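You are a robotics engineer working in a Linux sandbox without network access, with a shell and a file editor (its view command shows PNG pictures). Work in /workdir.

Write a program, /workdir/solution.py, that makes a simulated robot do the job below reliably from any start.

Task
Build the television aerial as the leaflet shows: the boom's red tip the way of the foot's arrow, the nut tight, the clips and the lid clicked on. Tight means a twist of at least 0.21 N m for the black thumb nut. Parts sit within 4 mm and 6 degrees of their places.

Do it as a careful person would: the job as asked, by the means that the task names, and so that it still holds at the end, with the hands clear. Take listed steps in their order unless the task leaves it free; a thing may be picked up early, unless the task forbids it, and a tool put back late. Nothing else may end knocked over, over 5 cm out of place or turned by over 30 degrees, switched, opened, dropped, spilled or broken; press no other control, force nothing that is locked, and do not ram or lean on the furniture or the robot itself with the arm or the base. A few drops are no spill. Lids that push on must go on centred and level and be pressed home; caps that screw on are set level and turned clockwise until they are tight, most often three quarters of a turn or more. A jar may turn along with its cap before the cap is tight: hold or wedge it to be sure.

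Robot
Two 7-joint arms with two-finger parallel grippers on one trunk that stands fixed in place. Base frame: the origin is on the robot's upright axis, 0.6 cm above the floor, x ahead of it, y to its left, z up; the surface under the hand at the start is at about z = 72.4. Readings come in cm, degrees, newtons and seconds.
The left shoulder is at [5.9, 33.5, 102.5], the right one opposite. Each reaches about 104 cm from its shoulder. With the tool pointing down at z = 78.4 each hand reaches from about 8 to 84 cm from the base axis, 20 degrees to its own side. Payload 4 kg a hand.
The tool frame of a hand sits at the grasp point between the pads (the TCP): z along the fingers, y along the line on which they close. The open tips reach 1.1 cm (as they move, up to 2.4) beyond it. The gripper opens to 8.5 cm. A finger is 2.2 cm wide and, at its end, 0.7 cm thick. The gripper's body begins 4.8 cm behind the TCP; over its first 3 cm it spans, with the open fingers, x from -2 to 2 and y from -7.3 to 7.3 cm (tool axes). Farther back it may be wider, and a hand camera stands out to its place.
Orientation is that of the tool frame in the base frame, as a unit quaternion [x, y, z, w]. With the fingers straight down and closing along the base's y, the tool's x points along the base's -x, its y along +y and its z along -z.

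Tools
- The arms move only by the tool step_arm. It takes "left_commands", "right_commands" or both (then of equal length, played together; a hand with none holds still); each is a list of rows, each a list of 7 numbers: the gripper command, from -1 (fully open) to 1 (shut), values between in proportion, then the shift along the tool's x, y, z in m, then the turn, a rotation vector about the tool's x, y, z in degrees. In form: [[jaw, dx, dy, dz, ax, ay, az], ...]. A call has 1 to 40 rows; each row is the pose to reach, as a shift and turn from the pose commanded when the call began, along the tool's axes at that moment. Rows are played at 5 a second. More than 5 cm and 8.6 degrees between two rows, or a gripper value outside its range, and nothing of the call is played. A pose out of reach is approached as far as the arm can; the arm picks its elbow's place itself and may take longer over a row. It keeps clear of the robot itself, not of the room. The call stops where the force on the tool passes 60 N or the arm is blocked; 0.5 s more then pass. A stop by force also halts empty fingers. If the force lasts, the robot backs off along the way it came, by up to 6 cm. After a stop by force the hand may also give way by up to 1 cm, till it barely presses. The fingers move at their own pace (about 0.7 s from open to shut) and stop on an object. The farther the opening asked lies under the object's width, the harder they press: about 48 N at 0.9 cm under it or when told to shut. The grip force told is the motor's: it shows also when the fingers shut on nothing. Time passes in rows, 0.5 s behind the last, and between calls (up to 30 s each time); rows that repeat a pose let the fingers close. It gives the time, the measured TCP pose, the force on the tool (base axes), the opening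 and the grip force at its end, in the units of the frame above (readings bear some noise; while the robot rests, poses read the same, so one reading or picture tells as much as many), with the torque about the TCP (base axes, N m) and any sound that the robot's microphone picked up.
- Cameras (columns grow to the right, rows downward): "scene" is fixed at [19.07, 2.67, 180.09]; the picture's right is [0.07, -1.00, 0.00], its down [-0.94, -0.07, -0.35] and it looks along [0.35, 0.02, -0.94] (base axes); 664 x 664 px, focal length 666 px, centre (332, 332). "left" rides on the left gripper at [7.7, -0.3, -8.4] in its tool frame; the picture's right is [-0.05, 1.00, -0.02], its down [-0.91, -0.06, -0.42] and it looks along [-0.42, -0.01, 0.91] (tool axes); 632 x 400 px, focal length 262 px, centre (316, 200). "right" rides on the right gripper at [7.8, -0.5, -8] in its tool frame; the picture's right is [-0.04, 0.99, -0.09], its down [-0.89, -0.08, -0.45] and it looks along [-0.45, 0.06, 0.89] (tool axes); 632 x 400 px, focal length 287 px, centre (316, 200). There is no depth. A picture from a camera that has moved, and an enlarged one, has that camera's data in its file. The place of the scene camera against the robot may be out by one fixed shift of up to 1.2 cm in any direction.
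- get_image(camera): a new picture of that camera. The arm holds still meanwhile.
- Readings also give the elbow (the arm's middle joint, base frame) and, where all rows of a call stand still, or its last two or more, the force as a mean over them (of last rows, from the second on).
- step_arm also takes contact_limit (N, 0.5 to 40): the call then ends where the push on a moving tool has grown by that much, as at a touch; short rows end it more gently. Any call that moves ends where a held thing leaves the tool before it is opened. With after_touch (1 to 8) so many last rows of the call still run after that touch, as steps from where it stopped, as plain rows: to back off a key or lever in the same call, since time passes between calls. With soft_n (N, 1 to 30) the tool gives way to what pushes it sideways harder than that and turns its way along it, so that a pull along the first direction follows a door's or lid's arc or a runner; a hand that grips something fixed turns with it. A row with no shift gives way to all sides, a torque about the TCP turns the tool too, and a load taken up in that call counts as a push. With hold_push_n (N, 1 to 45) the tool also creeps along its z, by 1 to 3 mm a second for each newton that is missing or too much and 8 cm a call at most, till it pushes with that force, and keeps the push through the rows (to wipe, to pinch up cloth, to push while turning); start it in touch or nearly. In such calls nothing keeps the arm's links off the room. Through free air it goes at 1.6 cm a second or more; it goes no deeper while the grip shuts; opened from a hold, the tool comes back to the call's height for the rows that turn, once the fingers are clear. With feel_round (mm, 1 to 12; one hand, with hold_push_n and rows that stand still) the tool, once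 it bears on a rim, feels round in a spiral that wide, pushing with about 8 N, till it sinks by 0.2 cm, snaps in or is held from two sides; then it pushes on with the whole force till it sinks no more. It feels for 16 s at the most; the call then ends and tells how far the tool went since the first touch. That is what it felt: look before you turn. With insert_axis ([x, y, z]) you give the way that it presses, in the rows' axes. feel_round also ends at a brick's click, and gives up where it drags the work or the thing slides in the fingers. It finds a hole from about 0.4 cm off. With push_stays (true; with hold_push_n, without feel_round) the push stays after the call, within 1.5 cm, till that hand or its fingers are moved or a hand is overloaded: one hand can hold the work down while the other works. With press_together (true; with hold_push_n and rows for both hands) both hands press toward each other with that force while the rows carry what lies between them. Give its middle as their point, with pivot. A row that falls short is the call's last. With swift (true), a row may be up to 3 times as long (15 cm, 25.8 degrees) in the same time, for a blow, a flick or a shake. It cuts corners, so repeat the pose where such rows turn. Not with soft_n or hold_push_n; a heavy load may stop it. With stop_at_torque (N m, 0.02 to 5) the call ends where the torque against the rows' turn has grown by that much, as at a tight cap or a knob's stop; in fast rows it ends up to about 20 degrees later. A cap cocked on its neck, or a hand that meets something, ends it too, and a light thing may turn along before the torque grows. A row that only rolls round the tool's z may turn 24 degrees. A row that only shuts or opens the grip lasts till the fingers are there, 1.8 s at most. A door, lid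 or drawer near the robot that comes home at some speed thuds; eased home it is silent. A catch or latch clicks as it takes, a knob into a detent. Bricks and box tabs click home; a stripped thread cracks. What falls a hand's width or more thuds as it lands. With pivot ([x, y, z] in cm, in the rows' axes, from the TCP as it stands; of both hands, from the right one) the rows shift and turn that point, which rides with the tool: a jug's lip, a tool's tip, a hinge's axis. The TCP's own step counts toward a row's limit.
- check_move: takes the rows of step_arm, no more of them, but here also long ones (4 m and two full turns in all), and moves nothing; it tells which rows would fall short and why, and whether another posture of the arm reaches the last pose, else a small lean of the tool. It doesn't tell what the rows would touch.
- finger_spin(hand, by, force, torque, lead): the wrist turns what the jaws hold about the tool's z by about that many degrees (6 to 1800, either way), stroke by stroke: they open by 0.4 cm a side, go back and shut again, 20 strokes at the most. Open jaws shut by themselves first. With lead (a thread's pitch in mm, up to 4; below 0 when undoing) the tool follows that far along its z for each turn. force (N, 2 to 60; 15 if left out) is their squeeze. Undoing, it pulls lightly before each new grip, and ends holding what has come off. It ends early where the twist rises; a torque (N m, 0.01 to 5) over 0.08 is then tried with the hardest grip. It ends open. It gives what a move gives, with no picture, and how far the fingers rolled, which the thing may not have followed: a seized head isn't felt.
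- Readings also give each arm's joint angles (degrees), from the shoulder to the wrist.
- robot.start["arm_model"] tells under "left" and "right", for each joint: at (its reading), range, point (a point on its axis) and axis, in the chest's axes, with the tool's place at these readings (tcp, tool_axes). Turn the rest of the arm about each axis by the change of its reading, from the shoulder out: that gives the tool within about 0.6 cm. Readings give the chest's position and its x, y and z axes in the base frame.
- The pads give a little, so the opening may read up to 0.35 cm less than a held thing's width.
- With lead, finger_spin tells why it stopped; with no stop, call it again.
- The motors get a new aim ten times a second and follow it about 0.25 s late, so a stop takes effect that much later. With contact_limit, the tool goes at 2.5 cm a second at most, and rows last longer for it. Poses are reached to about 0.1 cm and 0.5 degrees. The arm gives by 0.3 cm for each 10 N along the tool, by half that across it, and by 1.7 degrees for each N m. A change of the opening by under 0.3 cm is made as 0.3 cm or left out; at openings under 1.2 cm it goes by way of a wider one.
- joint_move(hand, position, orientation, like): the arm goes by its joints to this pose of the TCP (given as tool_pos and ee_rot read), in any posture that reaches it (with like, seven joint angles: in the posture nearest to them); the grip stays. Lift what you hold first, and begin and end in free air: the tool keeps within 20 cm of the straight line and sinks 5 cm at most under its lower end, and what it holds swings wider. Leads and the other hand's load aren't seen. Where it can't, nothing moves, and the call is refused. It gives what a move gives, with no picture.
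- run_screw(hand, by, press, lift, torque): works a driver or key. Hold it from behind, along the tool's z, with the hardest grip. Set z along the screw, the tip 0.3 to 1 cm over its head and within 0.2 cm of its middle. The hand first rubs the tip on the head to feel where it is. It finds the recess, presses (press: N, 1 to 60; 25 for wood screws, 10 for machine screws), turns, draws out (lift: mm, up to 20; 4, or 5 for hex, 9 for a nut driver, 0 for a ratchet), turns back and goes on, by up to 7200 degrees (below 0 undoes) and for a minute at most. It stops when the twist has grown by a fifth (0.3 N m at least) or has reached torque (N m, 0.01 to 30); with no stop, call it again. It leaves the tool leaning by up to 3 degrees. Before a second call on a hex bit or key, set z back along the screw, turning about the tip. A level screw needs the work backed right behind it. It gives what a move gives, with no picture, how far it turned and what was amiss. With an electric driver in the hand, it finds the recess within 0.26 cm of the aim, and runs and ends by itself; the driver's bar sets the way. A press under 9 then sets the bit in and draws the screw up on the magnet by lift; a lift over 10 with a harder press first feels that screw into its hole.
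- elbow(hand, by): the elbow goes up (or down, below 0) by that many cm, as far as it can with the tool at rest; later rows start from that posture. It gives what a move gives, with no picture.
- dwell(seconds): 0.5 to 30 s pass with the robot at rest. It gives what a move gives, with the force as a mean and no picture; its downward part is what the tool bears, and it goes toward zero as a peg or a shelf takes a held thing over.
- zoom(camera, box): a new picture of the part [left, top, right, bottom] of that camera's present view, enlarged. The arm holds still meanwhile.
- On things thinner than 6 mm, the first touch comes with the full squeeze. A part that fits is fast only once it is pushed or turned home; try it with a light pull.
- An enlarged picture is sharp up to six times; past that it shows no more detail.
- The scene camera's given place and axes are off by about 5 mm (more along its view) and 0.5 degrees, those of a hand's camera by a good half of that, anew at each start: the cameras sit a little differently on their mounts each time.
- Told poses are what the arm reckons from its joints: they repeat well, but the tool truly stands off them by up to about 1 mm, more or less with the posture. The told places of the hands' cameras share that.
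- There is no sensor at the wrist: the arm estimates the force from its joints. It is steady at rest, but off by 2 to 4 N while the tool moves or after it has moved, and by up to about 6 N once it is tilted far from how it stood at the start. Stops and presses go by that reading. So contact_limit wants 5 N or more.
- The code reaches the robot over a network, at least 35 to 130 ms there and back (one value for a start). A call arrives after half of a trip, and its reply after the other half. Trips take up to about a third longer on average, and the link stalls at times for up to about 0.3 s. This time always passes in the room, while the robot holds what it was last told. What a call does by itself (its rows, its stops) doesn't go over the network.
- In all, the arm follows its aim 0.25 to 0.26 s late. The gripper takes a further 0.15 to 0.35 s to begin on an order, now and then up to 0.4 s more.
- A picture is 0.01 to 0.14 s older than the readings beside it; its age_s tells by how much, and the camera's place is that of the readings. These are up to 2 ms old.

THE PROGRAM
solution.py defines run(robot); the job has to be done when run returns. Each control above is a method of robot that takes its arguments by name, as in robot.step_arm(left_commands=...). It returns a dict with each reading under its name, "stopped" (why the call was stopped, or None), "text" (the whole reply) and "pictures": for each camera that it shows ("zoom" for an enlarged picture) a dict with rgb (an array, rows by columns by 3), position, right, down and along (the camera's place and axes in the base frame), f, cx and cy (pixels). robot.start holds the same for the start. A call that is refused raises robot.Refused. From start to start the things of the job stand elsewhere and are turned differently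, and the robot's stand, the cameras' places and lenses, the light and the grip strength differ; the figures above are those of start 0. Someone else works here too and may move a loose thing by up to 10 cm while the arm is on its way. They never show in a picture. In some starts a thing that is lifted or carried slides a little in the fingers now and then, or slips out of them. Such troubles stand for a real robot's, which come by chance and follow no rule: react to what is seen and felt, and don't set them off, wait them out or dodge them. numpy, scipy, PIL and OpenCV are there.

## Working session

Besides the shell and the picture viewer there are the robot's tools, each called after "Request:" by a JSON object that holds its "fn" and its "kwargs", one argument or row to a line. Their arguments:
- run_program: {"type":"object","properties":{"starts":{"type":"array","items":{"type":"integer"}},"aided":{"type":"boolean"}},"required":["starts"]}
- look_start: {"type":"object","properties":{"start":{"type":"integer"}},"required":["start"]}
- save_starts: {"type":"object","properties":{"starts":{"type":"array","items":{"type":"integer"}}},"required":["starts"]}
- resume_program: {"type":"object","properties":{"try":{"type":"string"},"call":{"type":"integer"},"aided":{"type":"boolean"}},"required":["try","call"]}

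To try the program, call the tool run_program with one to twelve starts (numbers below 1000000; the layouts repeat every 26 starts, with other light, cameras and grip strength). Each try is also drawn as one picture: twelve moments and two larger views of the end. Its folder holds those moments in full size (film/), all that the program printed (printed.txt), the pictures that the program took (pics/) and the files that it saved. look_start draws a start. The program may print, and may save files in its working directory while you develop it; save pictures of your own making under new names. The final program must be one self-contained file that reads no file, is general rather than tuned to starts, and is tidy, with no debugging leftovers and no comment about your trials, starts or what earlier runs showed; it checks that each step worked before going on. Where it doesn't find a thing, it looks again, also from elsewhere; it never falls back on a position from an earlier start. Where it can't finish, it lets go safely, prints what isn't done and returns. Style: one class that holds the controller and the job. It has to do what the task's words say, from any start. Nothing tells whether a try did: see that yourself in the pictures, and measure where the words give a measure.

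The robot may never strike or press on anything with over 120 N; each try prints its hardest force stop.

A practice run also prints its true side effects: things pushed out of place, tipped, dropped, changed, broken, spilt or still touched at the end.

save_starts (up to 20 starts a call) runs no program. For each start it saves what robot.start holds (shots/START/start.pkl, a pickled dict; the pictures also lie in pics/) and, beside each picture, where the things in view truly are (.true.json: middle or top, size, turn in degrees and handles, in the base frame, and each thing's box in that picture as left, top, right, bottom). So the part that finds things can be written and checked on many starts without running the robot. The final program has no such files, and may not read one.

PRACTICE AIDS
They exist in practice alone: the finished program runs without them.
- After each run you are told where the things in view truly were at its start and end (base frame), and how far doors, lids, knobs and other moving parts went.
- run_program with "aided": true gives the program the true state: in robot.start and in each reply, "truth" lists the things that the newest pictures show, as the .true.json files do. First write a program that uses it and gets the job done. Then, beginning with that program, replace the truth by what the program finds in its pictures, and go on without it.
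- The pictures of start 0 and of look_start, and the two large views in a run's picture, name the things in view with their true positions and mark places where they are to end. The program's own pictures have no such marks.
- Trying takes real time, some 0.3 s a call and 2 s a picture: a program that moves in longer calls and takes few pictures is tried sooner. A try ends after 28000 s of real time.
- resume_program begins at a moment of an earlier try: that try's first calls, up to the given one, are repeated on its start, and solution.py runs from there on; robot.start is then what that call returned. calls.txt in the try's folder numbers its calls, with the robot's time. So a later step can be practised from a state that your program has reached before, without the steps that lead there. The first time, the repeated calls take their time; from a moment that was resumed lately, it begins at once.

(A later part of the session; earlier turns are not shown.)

```bash
cd /workdir && sed -n 1,420p src/40_job.py
```

```text
# ---------------------------------------------------------------- the controller and the job

ROUGH_LEVEL = 73.5  # the table's height, give or take 2 cm, till the board is measured
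SEEN = 0.58  # the score from which a fit counts
NUT_TORQUE = 0.45
TRIES = 7

# A step of the leaflet: the part, what it goes on, its seat there, and how far above the seat it enters.
Step = namedtuple("Step", "kind base seat entry")
STEPS = [Step("boom", "foot", (0, 0, 5.5), 2.6), Step("nut", "foot", (0, 0, 7.0), 1.1),
         *[Step(kind, "boom", (RIBS[kind][0], 0, 0.45), 1.1) for kind in ("dipole", "reflector")],
         Step("balun", "dipole", (0, 0, 1.93), 1.4), Step("lid", "dipole", (0, 0, 2.85), 0.6),
         *[Step(kind, "boom", (x, 0, 0.45), 1.1) for kind in ("blue", "yellow", "orange") for x in RIBS[kind]]]


class AerialBuilder:
    """Drives the robot through the leaflet's steps. A step that goes wrong raises RuntimeError and is tried again."""

    def __init__(self, robot):
        self.robot, self.last = robot, dict(robot.start)
        self.arms = {hand: arm_of(robot.start, hand) for hand in SIDE_OF}
        self.opening = dict.fromkeys(SIDE_OF, WIDE_OPEN)
        self.mount_error = {hand: np.eye(4) for hand in SIDE_OF}
        self.held = {}
        self.parts, self.reserved, self.mirages = [], [], []
        self.board = self.site = self.scale = self.room = None
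        self.clicks = self.setbacks = 0
        self.aerial_moved = False

    # ------------------------------------------------------------ what is known of the parts

    def part(self, kind):
        return next(part for part in self.parts if part.kind == kind)

    def known(self, *apart_from):
        return [part for part in self.parts if part.known and all(part is not other for other in apart_from)]

    def built(self):
        return [part for part in self.parts if part.built]

    def lose(self, part, how):
        part.known = False
        raise RuntimeError(f"the {part.kind} {how}")

    # ------------------------------------------------------------ readings and moves

    def call(self, name, **arguments):
        """Calls a control of the robot, and keeps track of clicks and of what the hands hold."""
        reply = getattr(self.robot, name)(**arguments)
        self.last.update(reply)
        self.clicks += any(sound in str(reply.get("heard")) for sound in ("snap", "click"))
        for hand, part in list(self.held.items()):
            part.pose = self.pose(hand) @ inv(part.grip)
            if self.width(hand) < 0.25 or "left the tool" in str(reply["stopped"]):
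                self.lose(self.held.pop(hand), "slipped out of the fingers")
        return reply

    def pose(self, hand):
        pose = shift(*self.last[f"{hand}_tool_pos"])
        pose[:3, :3] = Rotation.from_quat(self.last[f"{hand}_ee_rot"]).as_matrix()
        return pose

    def joints(self, hand):
        return np.array(self.last[f"{hand}_joint angles"])

    def width(self, hand):
        return self.last[f"{hand}_width"]

    def push(self, hand):
        return self.last[f"{hand}_contact_force"][2]

    def play(self, hand, rows, **options):
        """Plays rows of shifts (cm) and turns; tells whether the call was stopped."""
        jaw = np.clip(1 - 2 * self.opening[hand] / WIDE_OPEN, -1, 1)
        rows = np.c_[np.full(len(rows), jaw), np.multiply(rows, [0.01] * 3 + [1] * 3)].round(6)
        return bool(self.call("step_arm", **{f"{hand}_commands": rows.tolist()}, **options)["stopped"])

    def follow(self, hand, path, stride=3.0, **options):
        """Moves the tool along the poses; tells whether it was stopped."""
        poses = paced([self.pose(hand), *path], stride)
        for chunk in np.array_split(poses, -(-len(poses) // 21)):
            steps = inv(self.pose(hand)) @ chunk
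            if np.linalg.norm(steps[0, :3, 3]) > 4.9 or np.linalg.norm(turn_of(steps[0])) > 8.4:
                steps = [*paced([np.eye(4), steps[0]], 3.0), *steps[1:]]
            if self.play(hand, [[*step[:3, 3], *turn_of(step)] for step in steps], **options):
                return True
        return False

    def swing(self, hand, angles):
        """Goes to the joint angles, which keeps the elbow up; tells whether it was stopped."""
        path = list(joint_path(self.arms[hand], self.joints(hand), angles))
        try:
            return bool(self.call("joint_move", hand=hand, position=path[-1][:3, 3].tolist(), like=angles.tolist(),
                                  orientation=Rotation.from_matrix(path[-1][:3, :3]).as_quat().tolist())["stopped"])
        except self.robot.Refused:
            return self.follow(hand, path)

    def feel(self, hand, goal, force=6.0, stride=0.35):
        """Moves gently toward the goal; tells whether it met something."""
        return self.follow(hand, [goal], stride, contact_limit=force)

    def jaws(self, hand, opening):
        if abs(opening - self.opening[hand]) > 0.05:
            self.opening[hand] = opening
            self.play(hand, np.zeros((2, 6)))

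    def back_off(self, hand, way=STAND_OFF):
        self.follow(hand, [self.pose(hand) @ shift(z=-way)], 2.0)

    def lift(self, hand, height):
        self.follow(hand, [shift(z=height) @ self.pose(hand)], 1.2)

    # ------------------------------------------------------------ keeping clear

    def floor(self, sunk=0.0):
        return body(self.room.floor, self.board.pose @ shift(z=-BOARD_THICKNESS - sunk))

    def hand_body(self, hand):
        return body(hand_model(round(self.width(hand), 1)), self.pose(hand))

    def obstacles(self, apart_from):
        return self.known(apart_from) + [self.room]

    def load(self, hand, tool):
        """The hand and what it holds, with the tool at the given pose."""
        bodies = [body(self.hand_body(hand).model, tool)]
        if hand in self.held:
            bodies.append(body(self.held[hand].model, tool @ inv(self.held[hand].grip)))
        return bodies

    def route(self, hand, goal):
        """The lowest free way to the goal, as joint angles; with no room to turn on it, by way of mid-table."""
        arm, start, others = self.arms[hand], self.pose(hand), [self.hand_body(OTHER[hand])]
        if self.room is not None:
            others += self.obstacles(self.held.get(hand)) + [self.board, self.floor()]
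        ends = [(pose, clearance(self.load(hand, pose), others) - 0.3) for pose in (start, goal)]

        def is_free(stops, widening):
            """Near the ends the way may be as tight as they are; away from them the margin widens."""
            for pose in joint_path(arm, *stops):
                margin = min(1.8, *(room + widening * np.linalg.norm((pose - end)[:2, 3]) for end, room in ends))
                if clearance(self.load(hand, pose), others, margin) < margin:
                    return False
            return True

        def way_out(angles):
            """From under something that overhangs, the hand first goes back or sideways."""
            tool = stance(arm, angles).tool
            steps = [way * far for far in (0, 4, 8, 12, 16) for way in (-tool[:3, 2], *np.eye(2, 3), *-np.eye(2, 3))]
            outs = (joint_angles(arm, shift(*step) @ tool, angles) for step in steps[4:])
            return next((out for out in outs if is_free([angles, out], 0.0) and clearance(
                self.load(hand, stance(arm, out).tool), others) > 0 and is_free([out, raised(arm, out, ROUGH_LEVEL + 24)], 0.15)), angles)

        first, last, (low, high) = self.joints(hand), elbow_up(arm, goal), sorted((start[2, 3], goal[2, 3]))
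        leaving, arriving, middle = way_out(first), way_out(last), elbow_up(arm, tool_pose((48, 20 * arm.side, low), 0))
        for vias in ([], [np.r_[middle[:6], angles[6]] for angles in (first, last)]):
            for height in (low, *np.arange(high if high < low + 8 else low + 4, ROUGH_LEVEL + 38, 3.0)):
                stops = [leaving, *(raised(arm, angles, height) for angles in (leaving, *vias, arriving)), arriving]
                if is_free(stops, 0.15):
                    return [b for a, b in zip([first, *stops], [*stops, last]) if np.any(a != b)]
        raise RuntimeError(f"no free way for the {hand} hand")

    def travel(self, hand, goal):
        """Takes the hand through free air to the goal."""
        if any(self.swing(hand, angles) for angles in self.route(hand, goal)) or apart(self.pose(hand), goal) > 2.0:
            raise RuntimeError(f"the {hand} hand was held up on its way")

    def park(self, hand):
        goal = tool_pose((40, 42, 103) if hand == "left" else (62, -29, 104), 0)
        if apart(self.pose(hand), goal) > 3:
            self.travel(hand, goal)

    # ------------------------------------------------------------ looking

    def view(self, hand, picture):
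        camera = shift(*picture["position"])
        camera[:3, :3] = Rotation.from_matrix(np.c_[picture["right"], picture["down"], picture["along"]]).as_matrix()
        fingers = body(hand_model(round(self.width(hand), 1), False), self.pose(hand))
        return make_view(picture, hand, camera @ self.mount_error[hand], [fingers, self.hand_body(OTHER[hand])])

    def zoom(self, hand, corner, size):
        return self.call("zoom", camera=hand, box=np.r_[corner, corner + size].astype(int).tolist())["pictures"]["zoom"]

    def sharp_view(self, hand):
        """The camera's whole view, put together from four enlarged quarters."""
        whole = self.call("get_image", camera=hand)["pictures"][hand]["rgb"]
        height, width = whole.shape[0] // 2, whole.shape[1] // 2
        rgb = np.zeros((4 * height, 4 * width, 3), np.float32)
        for x, y in ((width, height), (0, height), (width, 0), (0, 0)):
            quarter = self.zoom(hand, np.array([x, y]), (width, height))
            gain = whole[y:y + height, x:x + width].mean((0, 1)) / quarter["rgb"].mean((0, 1))
            rgb[2 * y:2 * (y + height), 2 * x:2 * (x + width)] = np.minimum(quarter["rgb"] * gain, 255)
        return self.view(hand, {**quarter, "rgb": rgb})

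    def close_views(self, hand, point, span):
        """The camera's view, and an enlarged one that takes in the span round the point."""
        wide = self.view(hand, self.call("get_image", camera=hand)["pictures"][hand])
        whole = np.array(wide.tone.shape[1::-1])
        size = whole * np.clip(span * wide.f / np.linalg.norm(point - wide.eye) / whole[1], 0.2, 0.7)
        corner = np.clip(project(wide, point) - size / 2, 0, whole - size)
        return [wide, self.view(hand, self.zoom(hand, corner, size))]

    def calibrate(self, hand):
        """Finds how the camera really sits on the hand, from the finger pads at three openings."""
        side, pairs = SIDE_OF[hand], []
        self.park(OTHER[hand])
        self.travel(hand, tool_pose((40, 12 * side, ROUGH_LEVEL + 13), -90 * side))
        for opening in (2.0, 5.0, WIDE_OPEN):
            self.jaws(hand, opening)
            view = self.sharp_view(hand)
            view.screens = []
            pairs.append((pad_model(self.width(hand)), view))
        tool = self.pose(hand)
        found = max((fit(pairs, tool @ shift(z=z), 0.3, 0.3, carry(inv(tool), view.eye)) for z in (0, -0.4, 0.4)),
                    key=lambda found: found.score)
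        if found.score > 0.75:
            self.mount_error[hand] = self.mount_error[hand] @ inv(view.camera) @ tool @ inv(found.pose) @ view.camera

    def overlook(self, hand, x, y, yaw=0.0):
        self.park(OTHER[hand])
        self.travel(hand, tool_pose((x, y, ROUGH_LEVEL + 30), yaw, (8 + x / 7, 0)))
        self.jaws(hand, WIDE_OPEN)
        return self.sharp_view(hand)

    def survey(self, offset=0.0):
        """Views of the whole table from above."""
        return [self.overlook(hand, x - offset, y + offset, -4 * offset)
                for hand, inner, outer in (("right", -8, -29), ("left", 14, 36))
                for x, y in ((36, (inner + outer) / 2), (54, inner), (71, inner), (71, outer), (54, outer))]

    def views_over(self, point):
        """Views from above of the table round the point, taken with an empty hand."""
        x, y = np.clip(point[0] - 6, 32, 66), np.clip(point[1], -22, 40)
        hand = min(SIDE_OF, key=lambda hand: (hand in self.held, SIDE_OF[hand] * (3 - y)))
        return [self.overlook(hand, x + ahead, y + aside) for ahead, aside in ((5, -7), (-3, 0), (5, 8))]

    def take_stock(self):
        """Measures the kit's size, the board and the room round it, and finds the parts."""
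        views = self.survey(2.0 * (self.setbacks % 3))
        foot = measure_foot(views, ROUGH_LEVEL)
        if foot is None:
            raise RuntimeError("the foot is nowhere to be seen")
        board = self.board = find_board(views, foot.pose[2, 3])
        depth, length = board.half
        board.model = make_model([box(depth, length, (-BOARD_THICKNESS, 0))], pitch=1.0)
        self.room = find_room(views, board)
        self.room.floor = make_model([box(100, 100, (-20, 0))], pitch=30.0)
        site = board.pose @ shift(-depth - 12.5, 0, -BOARD_THICKNESS) @ turn(z=90)
        self.site = site @ shift((3.0 - site[1, 3]) / site[1, 0])
        self.scale = round(foot.scale, 3)
        boom = search(views, "boom", self.scale, board)
        if boom is not None:
            sized = fit([(part_model("boom", self.scale), view) for view in views], boom.pose, 0.2, 0.2, stretch=0.01)
            self.scale = round(self.scale * (1 + 2 * sized.growth) / 3, 3)
        self.parts = [SimpleNamespace(kind=kind, model=part_model(kind, self.scale), pose=None, known=False,
                                      hunted=False, built=False, clicks=np.inf, presses=0)
                      for kind in PATCHES for _ in RIBS.get(kind, [0])]
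        self.part("foot").pose, self.part("foot").known = foot.pose, True
        missing = [part for part in self.parts[1:] if not self.find(part, views)]
        views.clear()
        if missing:
            views = self.survey(4.0)
            for part in missing:
                self.find(part, views)

    def find(self, part, views, **options):
        """Seeks a part in wide views; tells whether it was found."""
        found = search(views, part.kind, self.scale, self.board, self.known(), mirages=self.mirages, **options)
        if found is not None:
            part.pose, part.known = found.pose, True
        return part.known

    def hunt(self, part):
        """Looks for a missing part, however it lies: from above where it was last, then all over the table."""
        near, part.pose, part.hunted = None if part.pose is None else part.pose[:3, 3], None, True
        looks = [partial(self.views_over, near)] * (near is not None) + [partial(self.survey, 4.0), self.survey]
        heights = [0.0] + [7.0 * self.scale] * self.part("boom").built
        for look in looks:
            views = look()
            if any(self.find(part, views, near=near, tumbled=True, height=height) for height in heights):
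                return
        self.mirages = []
        raise RuntimeError(f"the {part.kind} is nowhere to be seen")

    def move_aerial(self, motion):
        for part in self.built():
            part.pose = motion @ part.pose

    def hunt_aerial(self):
        """Finds what is built so far after it has been moved; a bare foot is to go back to its site."""
        base = self.part("boom" if self.part("boom").built else "foot")
        found = search(self.views_over(base.pose[:3, 3]), base.kind, self.scale, self.board,
                       height=base.pose[2, 3] - self.site[2, 3])
        if found is not None:
            self.move_aerial(found.pose @ inv(base.pose))
        base.built = base.kind == "boom" or apart(base.pose, self.site) < 3
        self.aerial_moved = False

    def refit(self, part, views, slack=0.25, angle=3.0, least=SEEN):
        """Corrects a part's pose; tells whether the views show it there."""
        others = [other for other in self.known(part) if apart(other.pose, part.pose) < 25]
        pairs = [(part.model, screened(view, others)) for view in views]
        found = fit(pairs, part.pose, slack, tilt_doubt(part.kind, angle), part.model.middle)
        seen = found.count >= 40 and found.score > least
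        if seen:
            part.pose = found.pose
        return seen

    def refit_held(self, hand, views, sideways=0.05):
        """Measures how the held part sits between the pads now."""
        part, tool = self.held[hand], self.pose(hand)
        pinch = carry(part.grip, (0, 0, tip_reach(part.width) - 0.6))
        roll = 0.5 if part.width > FIRM else 4.0
        found = max((fit([(part.model, view) for view in views], part.pose, (slack, sideways, slack),
                         (roll, 12 * slack, 10 * sideways), pinch, axes=tool[:3, :3]) for slack in (0.15, 0.6)),
                    key=lambda found: round(found.score, 2))
        if found.score < SEEN:
            raise RuntimeError(f"the {part.kind} has shifted in the fingers")
        part.pose, part.grip = found.pose, inv(found.pose) @ tool

    def refit_aerial(self, views, point):
        """Corrects the pose of all that is built so far, which may have slid on the mat."""
        frame, loose = shift(*point), self.known(*self.built())
        pairs = [(joined(self.built(), frame), screened(view, loose)) for view in views]
        found = fit(pairs, frame, (0.35, 0.35, 0.08), (0.1, 0.1, 1.5))
        if found.score < SEEN - 0.03 * self.setbacks:
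            self.aerial_moved = True
            raise RuntimeError("the aerial has been moved")
        self.move_aerial(found.pose @ inv(frame))

    def inspect(self, hand, part):
        """Checks from close by that a loose part is where it was, and corrects its neighbours' poses too."""
        self.jaws(hand, WIDE_OPEN)
        span = min(max(part.model.high - part.model.low) + 3, 14)
        views = self.close_views(hand, carry(part.pose, part.model.middle), span)
        hunted, part.hunted = part.hunted, False
        if not self.refit(part, views, least=0.45 if hunted else SEEN):
            self.mirages += [body(part.model, part.pose)] * hunted
            self.lose(part, "isn't where it was")
        for other in self.known(part):
            if not other.built and clearance([other], [part], 5) < 5:
                self.refit(other, views[:1], 0.15, 2.0)

    # ------------------------------------------------------------ taking and putting down

    def room_for(self, part, pose, grip, opening):
        """How clear of everything the hand stays on its way in to a grip on the part at the pose."""
        sunk = self.board.pose[2, 3] - carry(pose, part.model.points)[:, 2].min()
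        ground = [self.floor(np.clip(sunk - BOARD_THICKNESS, 0, MAT_THICKNESS)),
                  body(self.board.model, self.board.pose @ shift(z=-np.clip(sunk, 0, 0.3) * (sunk < 0.4)))]
        hands = [body(hand_model(round(opening, 1)), pose @ grip @ shift(z=-back)) for back in (0, 1.5, 4)]
        if clearance(hands[:1], ground, 0.15) < 0.15 or clearance(hands[:1], [body(part.model, pose)], 0.1) < 0.1:
            return -1.0
        return clearance(hands, self.obstacles(part), 1.0)

    def plan_grip(self, part, onward=None, suits=None):
        """The best grip on a loose part as (hand, index, opening), or None.

        onward(hand) gives each grip's cost for what is to follow; suits(hand, grip, width) has the last word.
        """
        ways, options = grips(part.kind, self.scale), []
        for hand, arm in self.arms.items():
            costs = ways.costs + effort(arm, part.pose @ ways.poses, min(42.0 + 10 * self.setbacks, 62.0))
            costs += onward(hand) if onward else 0.0
            options += [(costs[index], hand, index) for index in np.flatnonzero(costs < np.inf)]
        best, least = None, np.inf
        for cost, hand, index in sorted(options):
            if cost >= least:
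                break
            for play, toll in ((1.5, 0.0), (0.9, 0.6)):
                grip, width = ways.poses[index], ways.widths[index]
                room = self.room_for(part, part.pose, grip, width + play)
                total = cost + toll + 4 * (1 - room) ** 2
                if room > 0.1 and total < least and (suits is None or suits(hand, grip, width) is not None):
                    best, least = (hand, index, width + play), total
        return best

    def close_on(self, hand, part, index, opening):
        """Goes in from the stand-off, shuts the fingers and checks what they have."""
        ways = grips(part.kind, self.scale)
        goal, width = part.pose @ ways.poses[index], ways.widths[index]
        self.jaws(hand, opening)
        if self.feel(hand, goal, 6.0, 0.45):
            self.back_off(hand, 0.3)
        if apart(self.pose(hand), goal) > 0.55:
            raise RuntimeError(f"the fingers met something over the {part.kind}")
        self.jaws(hand, 0.0)
        if not max(width - 0.4, 0.3) < self.width(hand) < width + 0.3:
            self.jaws(hand, opening)
            raise RuntimeError(f"the fingers missed the {part.kind}")
        off = inv(goal) @ self.pose(hand)
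        part.grip, part.width = ways.poses[index] @ shift(off[0, 3], 0, off[2, 3]), width

    def take(self, part, plan):
        """Looks closely at a loose part and grips it as plan() says; gives the hand."""
        for _ in range(4):
            choice = plan()
            if choice is None:
                raise RuntimeError(f"no way to grip the {part.kind}")
            hand, index, opening = choice
            grip = grips(part.kind, self.scale).poses[index]
            self.park(OTHER[hand])
            self.travel(hand, part.pose @ grip @ shift(z=-STAND_OFF))
            self.inspect(hand, part)
            if self.room_for(part, part.pose, grip, opening) > 0.05:
                self.close_on(hand, part, index, opening)
                self.held[hand] = part
                return hand
        raise RuntimeError(f"no room for the fingers at the {part.kind}")

    def pick_up(self, part, plan):
        """Takes a part and lifts it, unless something holds it down; gives the hand."""
        hand = self.take(part, plan)
        start = self.pose(hand)
        if self.feel(hand, shift(z=4.0) @ start, 10.0, 0.5):
            self.follow(hand, [start], 0.5)
            self.let_go(hand)
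            raise RuntimeError(f"the {part.kind} is caught")
        return hand
```

```bash
cd /workdir && sed -n 421,820p src/40_job.py
```

```text
    def let_go(self, hand, play=1.2):
        part = self.held.pop(hand)
        self.jaws(hand, max(self.width(hand), part.width) + play)
        self.back_off(hand)

    def set_down(self, hand):
        """Puts the held part down at a free place."""
        self.park(OTHER[hand])
        goal = self.free_place(hand) @ self.held[hand].grip
        self.travel(hand, shift(z=2.5) @ goal)
        self.feel(hand, shift(z=-0.15) @ goal)
        self.let_go(hand)

    def free_place(self, hand):
        """A pose for the held part on the board or the mat, clear of the others and easy to reach."""
        part, (depth, length) = self.held[hand], self.board.half
        hanging = tool_pose(np.zeros(3), yaw_and_lean(self.pose(hand))[0]) @ inv(part.grip)
        flat = placed(inv(self.board.pose) @ levelled(hanging), np.zeros(3))
        flat = shift(z=-carry(flat, part.model.points)[:, 2].min()) @ flat
        yaws = [0, *(np.arange(0, 360, 45) - heading(flat[:3, np.abs(flat[2, :3]).argmin()]))]
        spots = np.array([shift(x, y, -BOARD_THICKNESS * (x < -depth)) @ turn(z=yaw) @ flat for yaw in yaws
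                          for x in np.arange(1.25 - depth - MAT_DEPTH, depth, 1.25) for y in np.arange(-36, 37, 3)])
        poses = self.board.pose @ spots
        change = np.linalg.norm((poses - part.pose) / [3, 3, 3, 25], axis=(1, 2))
        from_site = np.abs(carry(inv(self.site), poses[:, :3, 3])[:, 1])
        costs = (effort(self.arms[hand], poses @ part.grip, 75) + np.abs(change - 0.2 * self.setbacks)
                 + np.maximum(22 - from_site, 0) / 5 * (part.kind != "boom"))
        others = self.obstacles(part) + self.reserved + [self.building_room(11)] * (part.kind != "boom")
        best, least = None, np.inf
        for index in feasible(costs):
            if costs[index] >= least:
                break
            x, y, _ = carry(spots[index], part.model.points).T
            on_mat = 1 - depth - MAT_DEPTH < x.min() and x.max() < -depth - 2.5
            if np.abs(y).max() < length - 1 and (on_mat or np.abs(x).max() < depth - 0.5):
                room = clearance([body(part.model, poses[index])], others, 3.5)
                total = costs[index] + 0.3 * (3.5 - room) ** 2
                if (room > 0.5 and total < least
                        and self.room_for(part, shift(z=0.8) @ poses[index], part.grip, part.width + 1.5) > 0.5):
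                    best, least = poses[index], total
        if best is None:
            raise RuntimeError(f"no free place for the {part.kind}")
        return best

    def building_room(self, half_width):
        return body(make_model([box(23, half_width, (0, 12))], scale=self.scale, pitch=1.0), self.site)

    def move_aside(self, part, depth=0):
        self.uncover(part, depth)
        self.set_down(self.pick_up(part, partial(self.plan_grip, part)))

    def uncover(self, part, depth=0):
        """Moves away what lies over a part, and then its nearest neighbours till the fingers have room."""
        loose = self.known(part, self.part("foot"), *self.built())
        rising = [body(part.model, shift(z=z) @ part.pose) for z in np.arange(0.6, 3.1, 0.4)]
        for other in sorted(loose, key=lambda other: clearance(rising, [other], 4)):
            room = clearance(rising, [other], 4)
            if depth < 2 and (room < -0.25 or room < 4 and self.plan_grip(part) is None):
                self.move_aside(other, depth + 1)

    # ------------------------------------------------------------ bringing a part to its seat

    def seat_of(self, step):
        return self.part(step.base).pose @ shift(*np.multiply(step.seat, self.scale))

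    def seat_effort(self, kind, seat, hand, grip):
        return np.array([effort(self.arms[hand], seat @ same @ grip, 3.0 if kind == "nut" else 33.0)
                         for same in alike(kind)])

    def seat_for(self, part, seat, hand, grip, width):
        """Of the ways round in which a part fits its seat, the best for this grip, or None."""
        lifted = shift(z=0.4 if part.kind == "balun" else 0.1)
        for index in feasible(self.seat_effort(part.kind, seat, hand, grip)):
            pose = seat @ alike(part.kind)[index]
            if width > FIRM and self.room_for(part, pose @ lifted, grip, width + 0.4) > 0.05 * (1 - self.setbacks):
                return pose
        return None

    def meeting_for(self, part, seat, giver, grip, width):
        """Where and by which grip the other hand can take the part over to seat it: (pose, index), or None."""
        taker, ways = OTHER[giver], grips(part.kind, self.scale)
        points, offers = [carry(self.part("foot").pose, (-3, -17, height)) for height in (11, 14, 17, 21, 25)], []
        for index in np.flatnonzero((ways.widths > FIRM) & (ways.poses[:, 2, 2] < -0.999)):
            poses = meetings(grip, ways.poses[index], SIDE_OF[giver], points)
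            costs = (effort(self.arms[giver], poses @ grip, 105) + poses[:, 2, 3] / 3
                     + effort(self.arms[taker], poses @ ways.poses[index], 105) + 3 * ways.costs[index])
            offers.append((costs.min(), index, poses[feasible(costs)]))
        giving = [body(hand_model(round(width + play, 1)), grip) for play in (0, 1.8)]
        for _, index, poses in sorted(offers, key=lambda offer: offer[0]):
            taking = [body(hand_model(round(min(ways.widths[index] + play, WIDE_OPEN), 1)),
                           ways.poses[index] @ shift(z=-back))
                      for play, back in ((0, 0), (1.6, 0), (1.6, 2), (WIDE_OPEN, STAND_OFF))]
            if (clearance(taking, giving, 0.2) >= 0.2
                    and self.seat_for(part, seat, taker, ways.poses[index], ways.widths[index]) is not None):
                for pose in poses:
                    group = [body(one.model, pose @ one.pose) for one in giving + taking] + [body(part.model, pose)]
                    if clearance(group, self.obstacles(part) + [self.board, self.floor()], 2.0) >= 2.0:
                        return pose, index
        return None

    def plan_fetch(self, part, seat):
        """A grip with which a part can be seated, or be handed over if it doesn't lie upright."""
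        ways = grips(part.kind, self.scale)
        if tilt(part.pose) > 45:
            at_clip = np.abs((ways.poses @ [0, 0, 1.8, 1])[:, 1]) < 3.9 * self.scale * (part.kind in ROD_LENGTH)
            return self.plan_grip(part, lambda hand: np.where(at_clip, np.inf, 1 - SIDE_OF[hand] * ways.poses[:, 2, 1]),
                                  partial(self.meeting_for, part, seat))
        return self.plan_grip(part, lambda hand: self.seat_effort(part.kind, seat, hand, ways.poses).min(0),
                              partial(self.seat_for, part, seat))

    def hand_over(self, giver, seat):
        """The other hand takes the held part from its top; gives that hand."""
        part, taker = self.held[giver], OTHER[giver]
        meeting, ways = self.meeting_for(part, seat, giver, part.grip, part.width), grips(part.kind, self.scale)
        if meeting is None:
            raise RuntimeError(f"the {part.kind} can't be handed over as it is held")
        pose, index = meeting
        self.travel(giver, pose @ part.grip)
        self.jaws(taker, WIDE_OPEN)
        self.travel(taker, part.pose @ ways.poses[index] @ shift(z=-STAND_OFF))
        self.refit_held(giver, self.close_views(taker, carry(part.pose, part.model.middle), 10), 0.2)
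        self.close_on(taker, part, index, ways.widths[index] + 1.6)
        self.held[taker] = self.held.pop(giver)
        self.jaws(giver, self.width(giver) + 1.8)
        self.back_off(giver)
        self.park(giver)
        return taker

    def fetch(self, kind, seat):
        """Gets a part of this kind into a hand that can seat it; gives the hand."""
        spare = [part for part in self.parts if part.kind == kind and not part.built]
        if not any(part.known for part in spare):
            self.hunt(spare[0])
        spare = sorted((part for part in spare if part.known), key=lambda part: apart(part.pose, seat))
        part = next((part for part in spare if self.plan_fetch(part, seat)), spare[0])
        self.uncover(part)
        if self.plan_fetch(part, seat) is None:
            self.move_aside(part)
        hand = self.pick_up(part, partial(self.plan_fetch, part, seat))
        return self.hand_over(hand, seat) if tilt(part.pose) > 45 else hand

    def look_at_seat(self, hand, step):
        """Fresh views of the step's seat, with which the aerial's pose is corrected."""
        point = carry(self.seat_of(step), (0, 0, step.entry + 1))
        views = self.close_views(hand, point, 9)
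        if hand in self.held:
            self.refit_held(hand, views)
        self.refit_aerial(views, point)
        self.refit(self.part(step.base), views, 0.08, 0.7)
        return views

    def aim(self, hand, step):
        """The tool's pose with the held part in its seat."""
        part, seat = self.held[hand], self.seat_of(step)
        pose = min((seat @ same for same in alike(part.kind)), key=lambda pose: np.abs(pose - part.pose).sum())
        if apart(part.pose, seat) > 8 or tilt(inv(pose) @ part.pose) > (3 if part.kind == "nut" else 12):
            pose = self.seat_for(part, seat, hand, part.grip, part.width)
        if pose is None:
            raise RuntimeError(f"the {part.kind} can't be seated as it is held")
        return pose @ part.grip

    def lower_into(self, hand, step):
        """Lowers the held part into its seat, by eye and then by feel."""
        entry, proud = step.entry * self.scale, {"nut": 0.85, "balun": 0.75, "boom": 0.3}.get(step.kind, 0.35)
        for attempt in range(4):
            self.travel(hand, shift(z=entry + 1.8) @ self.aim(hand, step))
            self.look_at_seat(hand, step)
            goal = self.aim(hand, step)
            self.follow(hand, [shift(z=entry + 0.6) @ goal], 1.5)
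            self.feel(hand, shift(z=-0.35) @ goal, 7.0, 0.2)
            left = self.pose(hand)[2, 3] - goal[2, 3]
            if left > proud and attempt and step.kind in ("boom", "nut"):
                self.play(hand, np.zeros((5, 6)), hold_push_n=9, feel_round=3)
                left = self.pose(hand)[2, 3] - goal[2, 3]
            if left < proud or self.clicks > self.held[hand].clicks:
                return
            self.lift(hand, entry + 1.8 - left)
        raise RuntimeError(f"the {step.kind} doesn't go into its seat")

    def seat(self, hand, step):
        """Seats the held part. If it slips out just over the seat, that is where it is looked for first."""
        part = self.held[hand]
        part.clicks, part.presses = self.clicks, 0
        try:
            self.lower_into(hand, step)
        finally:
            if not part.known and apart(part.pose, self.seat_of(step)) < 5:
                part.pose, part.known = self.seat_of(step) @ shift(z=0.3), True

    def sits(self, part, step, proud=0.9):
        off, angle = misfit(part.kind, part.pose, self.seat_of(step))
        return np.linalg.norm(off[:2]) < 0.4 and abs(off[2]) < proud and angle < 6

    def check_seated(self, hand, part, step, proud):
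        self.jaws(hand, WIDE_OPEN)
        views = self.look_at_seat(hand, step)
        part.pose = self.seat_of(step)
        if not self.refit(part, views, 0.2, 3.0):
            self.lose(part, "isn't in its seat")
        if not self.sits(part, step, proud):
            raise RuntimeError(f"the {part.kind} doesn't sit right")

    # ------------------------------------------------------------ making parts fast

    def over_boom(self, hand, x, z, yaws=(90, -90), lean=0.0):
        """The easiest tool pose over the boom with the shut fingertips at x and z."""
        spot = self.part("boom").pose @ shift(x * self.scale, 0, z * self.scale) @ turn(y=lean)
        tools = np.array([spot @ turn(z=yaw) @ turn(x=180) @ shift(z=-tip_reach(0)) for yaw in yaws])
        return tools[effort(self.arms[hand], tools).argmin()]

    def top_of(self, part):
        """Where a seated part's top is along the boom and above it, and the hand on that side."""
        boom = self.part("boom").pose
        x, _, z = carry(inv(boom) @ part.pose, (0, 0, PRESS_HEIGHT.get(part.kind, 2.98) * self.scale)) / self.scale
        return x, z, "left" if x * boom[1, 0] > 0 else "right"

    def touch(self, hand, tool):
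        """Sets the shut fingertips down at the pose; gives the force that was read in free air."""
        self.jaws(hand, 0.0)
        self.travel(hand, tool @ shift(z=-2.5))
        self.follow(hand, [tool @ shift(z=-1.0)], 1.5)
        free = self.push(hand)
        self.feel(hand, tool @ shift(z=0.5), 6.0, 0.2)
        return free

    def bear_on(self, hand, free, force, clicks=np.inf):
        """Pushes down, step by step, up to the force or till there have been more clicks than these."""
        for _ in range(12):
            lacking = force - (self.push(hand) - free)
            if lacking < 2 or self.clicks > clicks:
                break
            self.follow(hand, [shift(z=-min(0.4, lacking / 30)) @ self.pose(hand)], 0.2)

    def press(self, part):
        """Presses a seated part till it clicks, the other hand keeping the aerial from tipping; gives the hand."""
        x, z, hand = self.top_of(part)
        helper, far_out = OTHER[hand], abs(x) > 10
        part.presses += 1
        self.park(helper)
        if far_out:
            rest = self.top_of(self.part("lid"))[:2] if x > 0 else (11.0, 1.5)
            self.bear_on(helper, self.touch(helper, self.over_boom(helper, *rest)), 14.0)
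        self.bear_on(hand, self.touch(hand, self.over_boom(hand, x, z)), 42.0 + 5 * part.presses, part.clicks)
        self.back_off(hand, STAND_OFF + 1)
        if far_out:
            self.back_off(helper)
        return hand

    def tighten(self, hand):
        """Runs the held nut down the stud while the other hand holds the boom; tells whether it got tight."""
        nut, helper = self.held.pop(hand), OTHER[hand]
        end = SIDE_OF[helper] * np.sign(self.part("boom").pose[1, 0])
        hold = self.over_boom(helper, 17.0 * end, 0.1, [90 - 90 * end], 25 * end)
        self.jaws(helper, 4.0)
        self.travel(helper, hold @ shift(z=-4))
        self.feel(helper, hold)
        self.jaws(helper, 0.0)
        stops = 0
        for _ in range(7):
            reason = str(self.call("finger_spin", hand=hand, by=1800, lead=1.0, torque=NUT_TORQUE)["stopped"])
            self.opening[hand] = self.width(hand)
            stops = stops + 1 if "torque asked for" in reason else 0
            if stops == 2 or "nothing" in reason:
                break
        self.jaws(hand, nut.width + 1.6)
        self.jaws(helper, 4.0)
        self.back_off(helper)
        self.back_off(hand)
        return stops > 0

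    # ------------------------------------------------------------ the steps

    def place_foot(self):
        """Draws the heavy foot to the middle of the mat, where both hands reach all of the aerial."""
        foot, ways = self.part("foot"), grips("foot", self.scale)
        if not foot.known:
            self.hunt(foot)
        along, across, height = carry(inv(self.site), foot.pose[:3, 3])
        share = min(1.0, 9.0 / max(abs(across), 1.0))
        turned = self.site @ shift(along * share, across * share, height)
        drawn = placed(foot.pose, turned[:3, 3])
        self.reserved = [body(foot.model, pose) for u in np.linspace(0.1, 1, 10) for pose in (
            foot.pose + u * (drawn - foot.pose), turned @ turn(z=180 * u), turned + u * (self.site - turned))]
        in_way = [part for part in self.known(foot)
                  if clearance([part], self.reserved) < min(0.8, clearance([part], [foot]) - 0.2)
                  or part.kind != "boom" and clearance([part], [self.building_room(8)]) < 0]
        for part in sorted(in_way, key=lambda part: part.pose[0, 3]):
            self.move_aside(part)
        hand = self.take(foot, partial(self.plan_grip, foot, lambda hand: effort(self.arms[hand], self.site @ ways.poses)))
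        self.lift(hand, 1.0)
        stops = [self.pose(hand), drawn @ foot.grip, turned @ foot.grip, shift(z=height) @ self.site @ foot.grip]
        self.follow(hand, [pose for a, b in zip(stops, stops[1:]) for pose in sweep(self.arms[hand], a, b)], 1.2)
        self.feel(hand, shift(z=-1.0) @ self.site @ foot.grip, 8.0, 0.25)
        self.let_go(hand)
        foot.pose = self.site
        self.inspect(hand, foot)
        off, angle = misfit("foot", foot.pose, self.site)
        if np.linalg.norm(off) > 2 or angle > 8:
            raise RuntimeError("the foot isn't where it was set down")
        foot.built, self.reserved = True, []

    def bring(self, step):
        """Gets a hand to the step's seat with the part in it, whether that is there already or not."""
        seat = self.seat_of(step)
        for part in self.known(*self.built()):
            if part.kind == step.kind and part.presses < 2 and self.sits(part, step):
                part.clicks = min(part.clicks, self.clicks)
                if part.kind == "nut":
                    return self.take(part, partial(self.plan_fetch, part, seat)), part
                x, z, hand = self.top_of(part)
                self.park(OTHER[hand])
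                self.travel(hand, self.over_boom(hand, x, z + STAND_OFF))
                return hand, part
        hand = self.fetch(step.kind, seat)
        self.seat(hand, step)
        return hand, self.held[hand]

    def install(self, step):
        """Does one step of the leaflet, or what is left of it, and checks it."""
        if not self.part("foot").built:
            self.place_foot()
        hand, part = self.bring(step)
        if part.kind == "nut":
            fast = self.tighten(hand)
        else:
            if hand in self.held:
                self.let_go(hand, 0.7)
            if part.kind not in ("boom", "balun") and self.clicks == part.clicks:
                self.check_seated(hand, part, step, 0.7)
                hand = self.press(part)
            fast = part.kind in ("boom", "balun") or self.clicks > part.clicks
        self.check_seated(hand, part, step, 0.4)
        if not fast:
            raise RuntimeError(f"the {part.kind} isn't fast")
        part.built = True

    def withdraw(self):
        """Draws the hands back from the work; the heavy foot is let down where it is."""
        for hand in sorted(SIDE_OF, key=lambda hand: hand in self.held):
            if hand not in self.held:
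                if self.pose(hand)[2, 3] < ROUGH_LEVEL + 27:
                    if self.width(hand) > self.opening[hand] + 0.3:
                        self.jaws(hand, self.width(hand) + 1.0)
                    self.back_off(hand, 5.0)
            elif self.held[hand].kind == "foot":
                self.feel(hand, shift(z=-3.0) @ self.pose(hand), 8.0)
                self.let_go(hand)
            else:
                self.lift(hand, 3.0)

    def recover(self):
        """Frees the hands after a setback, and looks for whatever has fallen or been moved."""
        self.withdraw()
        if self.aerial_moved:
            self.hunt_aerial()
        for hand in list(self.held):
            self.set_down(hand)
        for part in self.parts:
            if not part.known and part.pose is not None:
                self.hunt(part)

    def persist(self, action, *arguments):
        """Tries an action till it works; tells whether it did."""
        for self.setbacks in range(TRIES):
            try:
                if self.setbacks:
                    self.recover()
                action(*arguments)
                return True
            except Exception as setback:
                print(f"setback: {setback}")
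        return False

    def leave(self, hand):
        """Lays down what the hand may still hold, right where it is, and takes the hand away."""
        if hand in self.held:
            self.feel(hand, shift(z=-30.0) @ self.pose(hand), 6.0, 0.5)
            self.let_go(hand)
        self.park(hand)

    def build(self):
        """Goes through the job in the leaflet's order, and stops at a step that can't be done."""
        jobs = [*[(self.calibrate, hand) for hand in SIDE_OF], (self.take_stock,), (self.place_foot,),
                *[(self.install, step) for step in STEPS]]
        if all(self.persist(*job) for job in jobs):
            print("the aerial is built")
        else:
            print("not done:", ", ".join(step.kind for step in STEPS[max(len(self.built()) - 1, 0):]))
            with suppress(Exception):
                self.recover()
        for hand in SIDE_OF:
            with suppress(Exception):
                self.leave(hand)


def run(robot):
    AerialBuilder(robot).build()
```

```bash
cd /workdir && cat lg.sh mk.sh; cat exp/rl.py; cat exp/dev.py; cat exp/drop.py; cat exp/ck.py
```

```text
#!/bin/bash
# lg.sh RUN_S from to [width] : log lines in a call range, compact (J=1 keeps the joints)
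r=${1/_start/_}; r=${r/_/_start}
awk -v a=$2 -v b=$3 '$1>=a && $1<=b' /workdir/runs/$r/log.txt | grep -v "plan_\|> aim\|< aim\|> feel\|> travel\|CHECKP\|look_at\|uncover\|overlook\|[<>] take \|pick_up\|> bring\|> lower_into\|PRINT\|> free_hands\|> let_go" | sed -E 's/ +/ /g; s/, /,/g; s/step_ //; s/ cpu 0\.[0-9]//; s/\x27//g; s/^ ?([0-9]+) [0-9.]+/\1/; s/ Tz [-0-9.]+//; s/contact_limit: //; s/ \((left|right) hand\)//' | ( [ -n "$J" ] && cat || sed -E 's/ J \[.*E \[[^]]*\]//' ) | cut -c1-${4:-190}
#!/bin/bash
# mk.sh            -> final solution
# mk.sh dev [more] -> with the dev appendix (and further files)
cd /workdir
cat src/*.py > solution.py
if [ "$1" = dev ]; then shift; cat exp/dev.py "$@" >> solution.py; fi
python3 -m py_compile solution.py && wc -l solution.py
"""helpers to look at what a dev run kept"""
from lib import *
import os
def lv(run,i):
    d=pickle.load(open(f'/workdir/runs/{run}/v/{i}.pkl','rb')); rgb=cv2.imdecode(d.pop('png'),1)
    v=make_view(dict(rgb=rgb,f=d['f'],cx=d['centre'][0]+.5,cy=d['centre'][1]+.5),d['hand'],d['camera'],d['screens'])
    for k in ('id','tool','truth','width'): setattr(v,k,d[k])
    v.rgb=rgb; return v
def lf(run,name):
    out=[]
    for p,pose,a,kw,r in pickle.load(open(f'/workdir/runs/{run}/f/{name}.pkl','rb')):
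        pairs=[]
        for m,i,sc in p: v=lv(run,i); v.screens=sc; pairs.append((m,v))
        out.append(SimpleNamespace(pairs=pairs,pose=pose,a=a,kw=kw,r=r))
    return out
def lc(run,n): return SimpleNamespace(**pickle.load(open(f'/workdir/runs/{run}/c/{n}.pkl','rb')))
def vids(run): return sorted(int(f[:-4]) for f in os.listdir(f'/workdir/runs/{run}/v'))
if __name__=='__main__':
    ims=[]
    for arg in sys.argv[1:]:
        run,name=arg.split(':'); run=run.replace('_','_start')
        if name.isdigit(): ims.append(cv2.resize(lv(run,name).rgb,(632,400),interpolation=cv2.INTER_AREA)); continue
        f=lf(run,name)[-1]
        for m,v in f.pairs: ims.append(cv2.resize(draw(v,[(m,f.r.pose)]),(632,400),interpolation=cv2.INTER_AREA))
    save(ims,2)


# ======================================================================== DEV ONLY
import pickle, time, traceback, os, sys
np.set_printoptions(precision=2, suppress=True, linewidth=170)
KIND = {'aerial foot': 'foot', 'aerial boom': 'boom', 'green balun board': 'balun', 'black thumb nut': 'nut',
        'long reflector rod': 'reflector', 'folded dipole loop': 'dipole', 'grey dipole lid': 'lid',
        'blue director rod': 'blue', 'yellow director rod': 'yellow', 'orange director rod': 'orange'}
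RESUME = None
STOP_AFTER = 99
_print = print
_log = []
_me = []
def log(*a):
    if not _log: _log.append(open('log.txt', 'w'))
    b = _me[0]
    _print('%4d %6.1f' % (b.n, b.last['time']), ' ' * b.depth + ' '.join(str(x) for x in a), file=_log[0], flush=True)
def print(*a):
    log('PRINT', *a); _print('[%d]' % _me[0].n, *[str(x).replace('setback: ', '').replace('the ', '').replace(' out of fingers', '') for x in a], end='; ')
def brief(x):
    if isinstance(x, np.ndarray) and x.shape == (4, 4):
        if x[2, 2] < -0.2:
            y, l = yaw_and_lean(x); return 'T(%.2f %.2f %.2f y%.0f l%.0f,%.0f)' % (*x[:3, 3], y, *l)
        return 'P(%.2f %.2f %.2f y%.1f t%.1f)' % (*x[:3, 3], wrap(heading(x[:3, 1]) - 90), tilt(x))
    if isinstance(x, Step): return '%s@%g' % (x.kind, x.seat[0])
    if isinstance(x, SimpleNamespace): return (getattr(x, 'kind', '') + brief(x.pose)) if hasattr(x, 'pose') else 'view'
    if isinstance(x, (list, tuple)): return '[' + ' '.join(brief(y) for y in x[:4]) + ('..' if len(x) > 4 else '') + ']'
    if isinstance(x, (float, np.floating)): return '%.2f' % x
    if callable(x): return 'f'
    return str(x)
_fit = fit
_fits = []
def fit(pairs, pose, *a, **k):
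    r = _fit(pairs, pose, *a, **k); _fits.append((pairs, pose, a, k, r)); del _fits[:-6]; return r
def slim(v):
    d = {k: x for k, x in vars(v).items() if k not in ('tone', 'coarse')}; return d
class Spy:
    def __init__(s, robot): s.r = robot; s.start = robot.start; s.Refused = robot.Refused
    def __getattr__(s, name):
        def f(**k):
            try: r = getattr(s.r, name)(**k)
            except s.Refused as e: log('REFUSED', name, e); raise
            _me[0].note(name, k, r); return r
        return f
class Dev(AerialBuilder):
    def __init__(s, robot):
        s.n = 0; s.depth = 0; s.nv = 0; s.truth = robot.start.get('truth'); _me.append(s); s.t0 = time.time()
        super().__init__(Spy(robot))
    def call(s, name, **k):
        s.n += 1
        return super().call(name, **k)
    def note(s, name, k, r):
        s.last.update(r)
        if r.get('truth'): s.truth = r['truth']
        if name not in ('get_image', 'zoom'):
            for h in SIDE_OF:
                if k.get('hand') == h or h + '_commands' in k or name == 'dwell' and h == getattr(s, 'lasthand', None):
                    s.lasthand = h; l = s.last
                    extra = [x for x in r['text'].split('\n') if not x.startswith(('left', 'right', 'chest', 'time', 'stopped', 'stops so'))]
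                    log('.', name[:5], h[0], len(k.get(h + '_commands', [])), {a: b for a, b in k.items() if 'comm' not in a and a != 'hand' and name != 'joint_move'} or '',
                        brief(s.pose(h)), 'F', l[h + '_contact_force'], 'Tz', l[h + '_torque'][2], 'w', l[h + '_width'], 'g', l[h + '_grasp_force'],
                        'J', [round(j) for j in l[h + '_joint angles']], 'tw%.0f' % posture(s.arms[h], s.pose(h)).twist,
                        'E', [round(j) for j in l[h + '_elbow']], 'STOP ' + r['stopped'].replace('stopped in ', '').replace('the force on the tool changed by as much as was asked', 'touch').split('; the commanded')[0] if r['stopped'] else '', extra or '')
        return r
    def view(s, hand, picture):
        v = super().view(hand, picture); s.nv += 1; v.id = s.n; v.tool = s.pose(hand); v.truth = s.truth; v.width = s.width(hand)
        os.makedirs('v', exist_ok=True)
        pickle.dump({**slim(v), 'png': cv2.imencode('.png', np.rint(picture['rgb']).astype('u1'))[1]}, open('v/%d.pkl' % s.n, 'wb'))
        return v
    def err(s, thing):
        if not s.truth: return ''
        m = thing.model; c = carry(thing.pose, (m.points.min(0) + m.points.max(0)) / 2)
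        T = [t for t in s.truth if KIND.get(t['name']) == thing.kind]
        if not T: return 'no truth'
        t = min(T, key=lambda t: np.linalg.norm(t['centre'] - c))
        return 'ERR %s yaw %.1f/%s tilt %.1f/%s z %s' % (c - t['centre'], wrap(heading(thing.pose[:3, 1]) - 90), t['yaw'], tilt(thing.pose), t['tilt'], t['foot_top_z'])
    def keep(s, tag, k=1):
        os.makedirs('f', exist_ok=True)
        F = [([(m, v.id, v.screens) for m, v in p], pose, a, kw, r) for p, pose, a, kw, r in _fits[-k:]]
        pickle.dump(F, open('f/%d_%s.pkl' % (s.n, tag), 'wb'))
        return ' '.join('sc %.2f n%d mv %s %.1f' % (r.score, r.count, r.pose[:3, 3] - pose[:3, 3], np.linalg.norm(turn_of(inv(pose) @ r.pose))) for _, pose, _, _, r in F)
    def refit(s, thing, views, *a, **k):
        r = super().refit(thing, views, *a, **k); log('refit', brief(thing), r, s.keep(thing.kind), s.err(thing)); return r
    def refit_held(s, hand, *a):
        t = s.held[hand]
        try: return super().refit_held(hand, *a)
        finally: log('refit_held', brief(t), s.keep('held', 2), s.err(t))
    def refit_aerial(s, *a, **k):
        try: return super().refit_aerial(*a, **k)
        finally: log('refit_aerial', s.keep('aerial'), [s.err(t) for t in s.built()][:2][-1:])
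    def find(s, part, views, **k):
        t = time.process_time(); r = super().find(part, views, **k)
        log('find', part.kind, [v.id for v in views], k, *([brief(part), s.err(part)] if r else ['NONE']), 'cpu %.0f' % (time.process_time() - t)); return r
    def checkpoint(s, tag):
        os.makedirs('c', exist_ok=True); s.lastread = {k: v for k, v in s.last.items() if k != 'pictures'}
        pickle.dump({k: v for k, v in vars(s).items() if k not in ('robot', 'last', 'depth', 't0')}, open('c/%d.pkl' % s.n, 'wb')); log('CHECKPOINT', tag)
    def persist(s, action, *a):
        s.stage = getattr(s, 'stage', -1) + 1
        if s.stage < s.skip: return True
        if s.stage > STOP_AFTER: raise SystemExit
        s.checkpoint(s.stage); return super().persist(action, *a)
    skip = 0
def traced(name):
    inner = getattr(Dev, name)
    def f(s, *a, **k):
        log('>', name, *map(brief, a)); s.depth += 1; t = time.process_time()
        try: r = inner(s, *a, **k)
        except Exception as e:
            if not hasattr(e, 'seen'):
                e.seen = 1; log('RAISE', e); s.checkpoint('err')
                if not isinstance(e, RuntimeError): log(traceback.format_exc()); _print('BUG', repr(e))
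            raise
        finally: s.depth -= 1
        if r is not None and name not in ('survey',): log('<', name, brief(r), 'cpu %.1f' % (time.process_time() - t))
        return r
    setattr(Dev, name, f)
for _n in vars(AerialBuilder):
    if _n not in ('__init__ call pose width push play follow jaws floor hand_body obstacles load lifted view zoom sharp_view add of_kind missing '
                  'refit refit_held refit_aerial room_for building_room seat_effort seat_for meetings seat_of persist close_views forget '
                  'joints over_boom back_off lift park built part known lose swing route find move_aerial meeting_for sits top_of feel aim').split() and callable(getattr(AerialBuilder, _n)) and not _n.startswith('__'):
        traced(_n)
def run(robot):
    b = Dev(robot)
    if RESUME:
        vars(b).update(pickle.load(open(RESUME, 'rb'))); b.skip = b.stage; b.stage = -1
        b.truth = robot.start.get('truth')
    try: b.build()
    except SystemExit: pass
    except Exception: log(traceback.format_exc()); _print(traceback.format_exc()[-250:])
    b.checkpoint('end')
    _print('end: stage', getattr(b, 'stage', -1), 'calls', b.n, 't', b.last['time'], 'cpu %.0f' % time.process_time(), 'MB', __import__('resource').getrusage(0).ru_maxrss // 1024)


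# practice only: let go of carried parts on purpose, to exercise the recovery
DROP_KINDS = None
DROP_RATE = 1.0
_swing = Dev.swing
def _dropping(s, hand, angles):
    if not hasattr(s, 'rng'): s.rng = np.random.default_rng(int(abs(s.arms['left'].tool[0, 3]) * 1e4) + DROP_SEED)
    p = s.held.get(hand)
    if p is not None and not getattr(p, 'dropped', 0) and (DROP_KINDS is None or p.kind in DROP_KINDS):
        a, b = s.pose(hand), stance(s.arms[hand], angles).tool
        if s.rng.random() < DROP_RATE * (apart(a, b) / 130 + 0.02):
            p.dropped = 1; u = s.rng.random() * 0.9
            _swing(s, hand, s.joints(hand) + u * (angles - s.joints(hand)))
            v = (inv(s.pose(hand)) @ b)[:3, 3]; v = unit(v) * min(np.linalg.norm(v) / 5, 2.0)
            w = s.rng.normal(size=3); w = unit(w) * s.rng.choice([0, 4, 7]) * (p.kind in ('nut', 'lid', 'balun'))
            log('DROP', brief(p)); s.opening[hand] = s.width(hand) + 0.8
            s.play(hand, np.outer(np.arange(1, 5), np.r_[v, w])); s.jaws(hand, 0.0)
    return _swing(s, hand, angles)
Dev.swing = _dropping
DROP_SEED = 1
"""a Dev object from a checkpoint: ck('018_11',154, hand poses from log)"""
from rl import *
exec(compile(open('/workdir/exp/dev.py').read(),'dev','exec'))
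def ck(run,n):
    run=run.replace('_','_start'); os.makedirs('/workdir/tmp/ck',exist_ok=True); os.chdir('/workdir/tmp/ck'); _me.clear(); _log[:]=[sys.stdout]
    b=Dev.__new__(Dev); vars(b).update(vars(lc(run,n))); b.depth=0; _me.append(b)
    b.last=getattr(b,'lastread',{'time':0})
    upgrade(b.board,b.room,*b.parts,*b.reserved); return b
```

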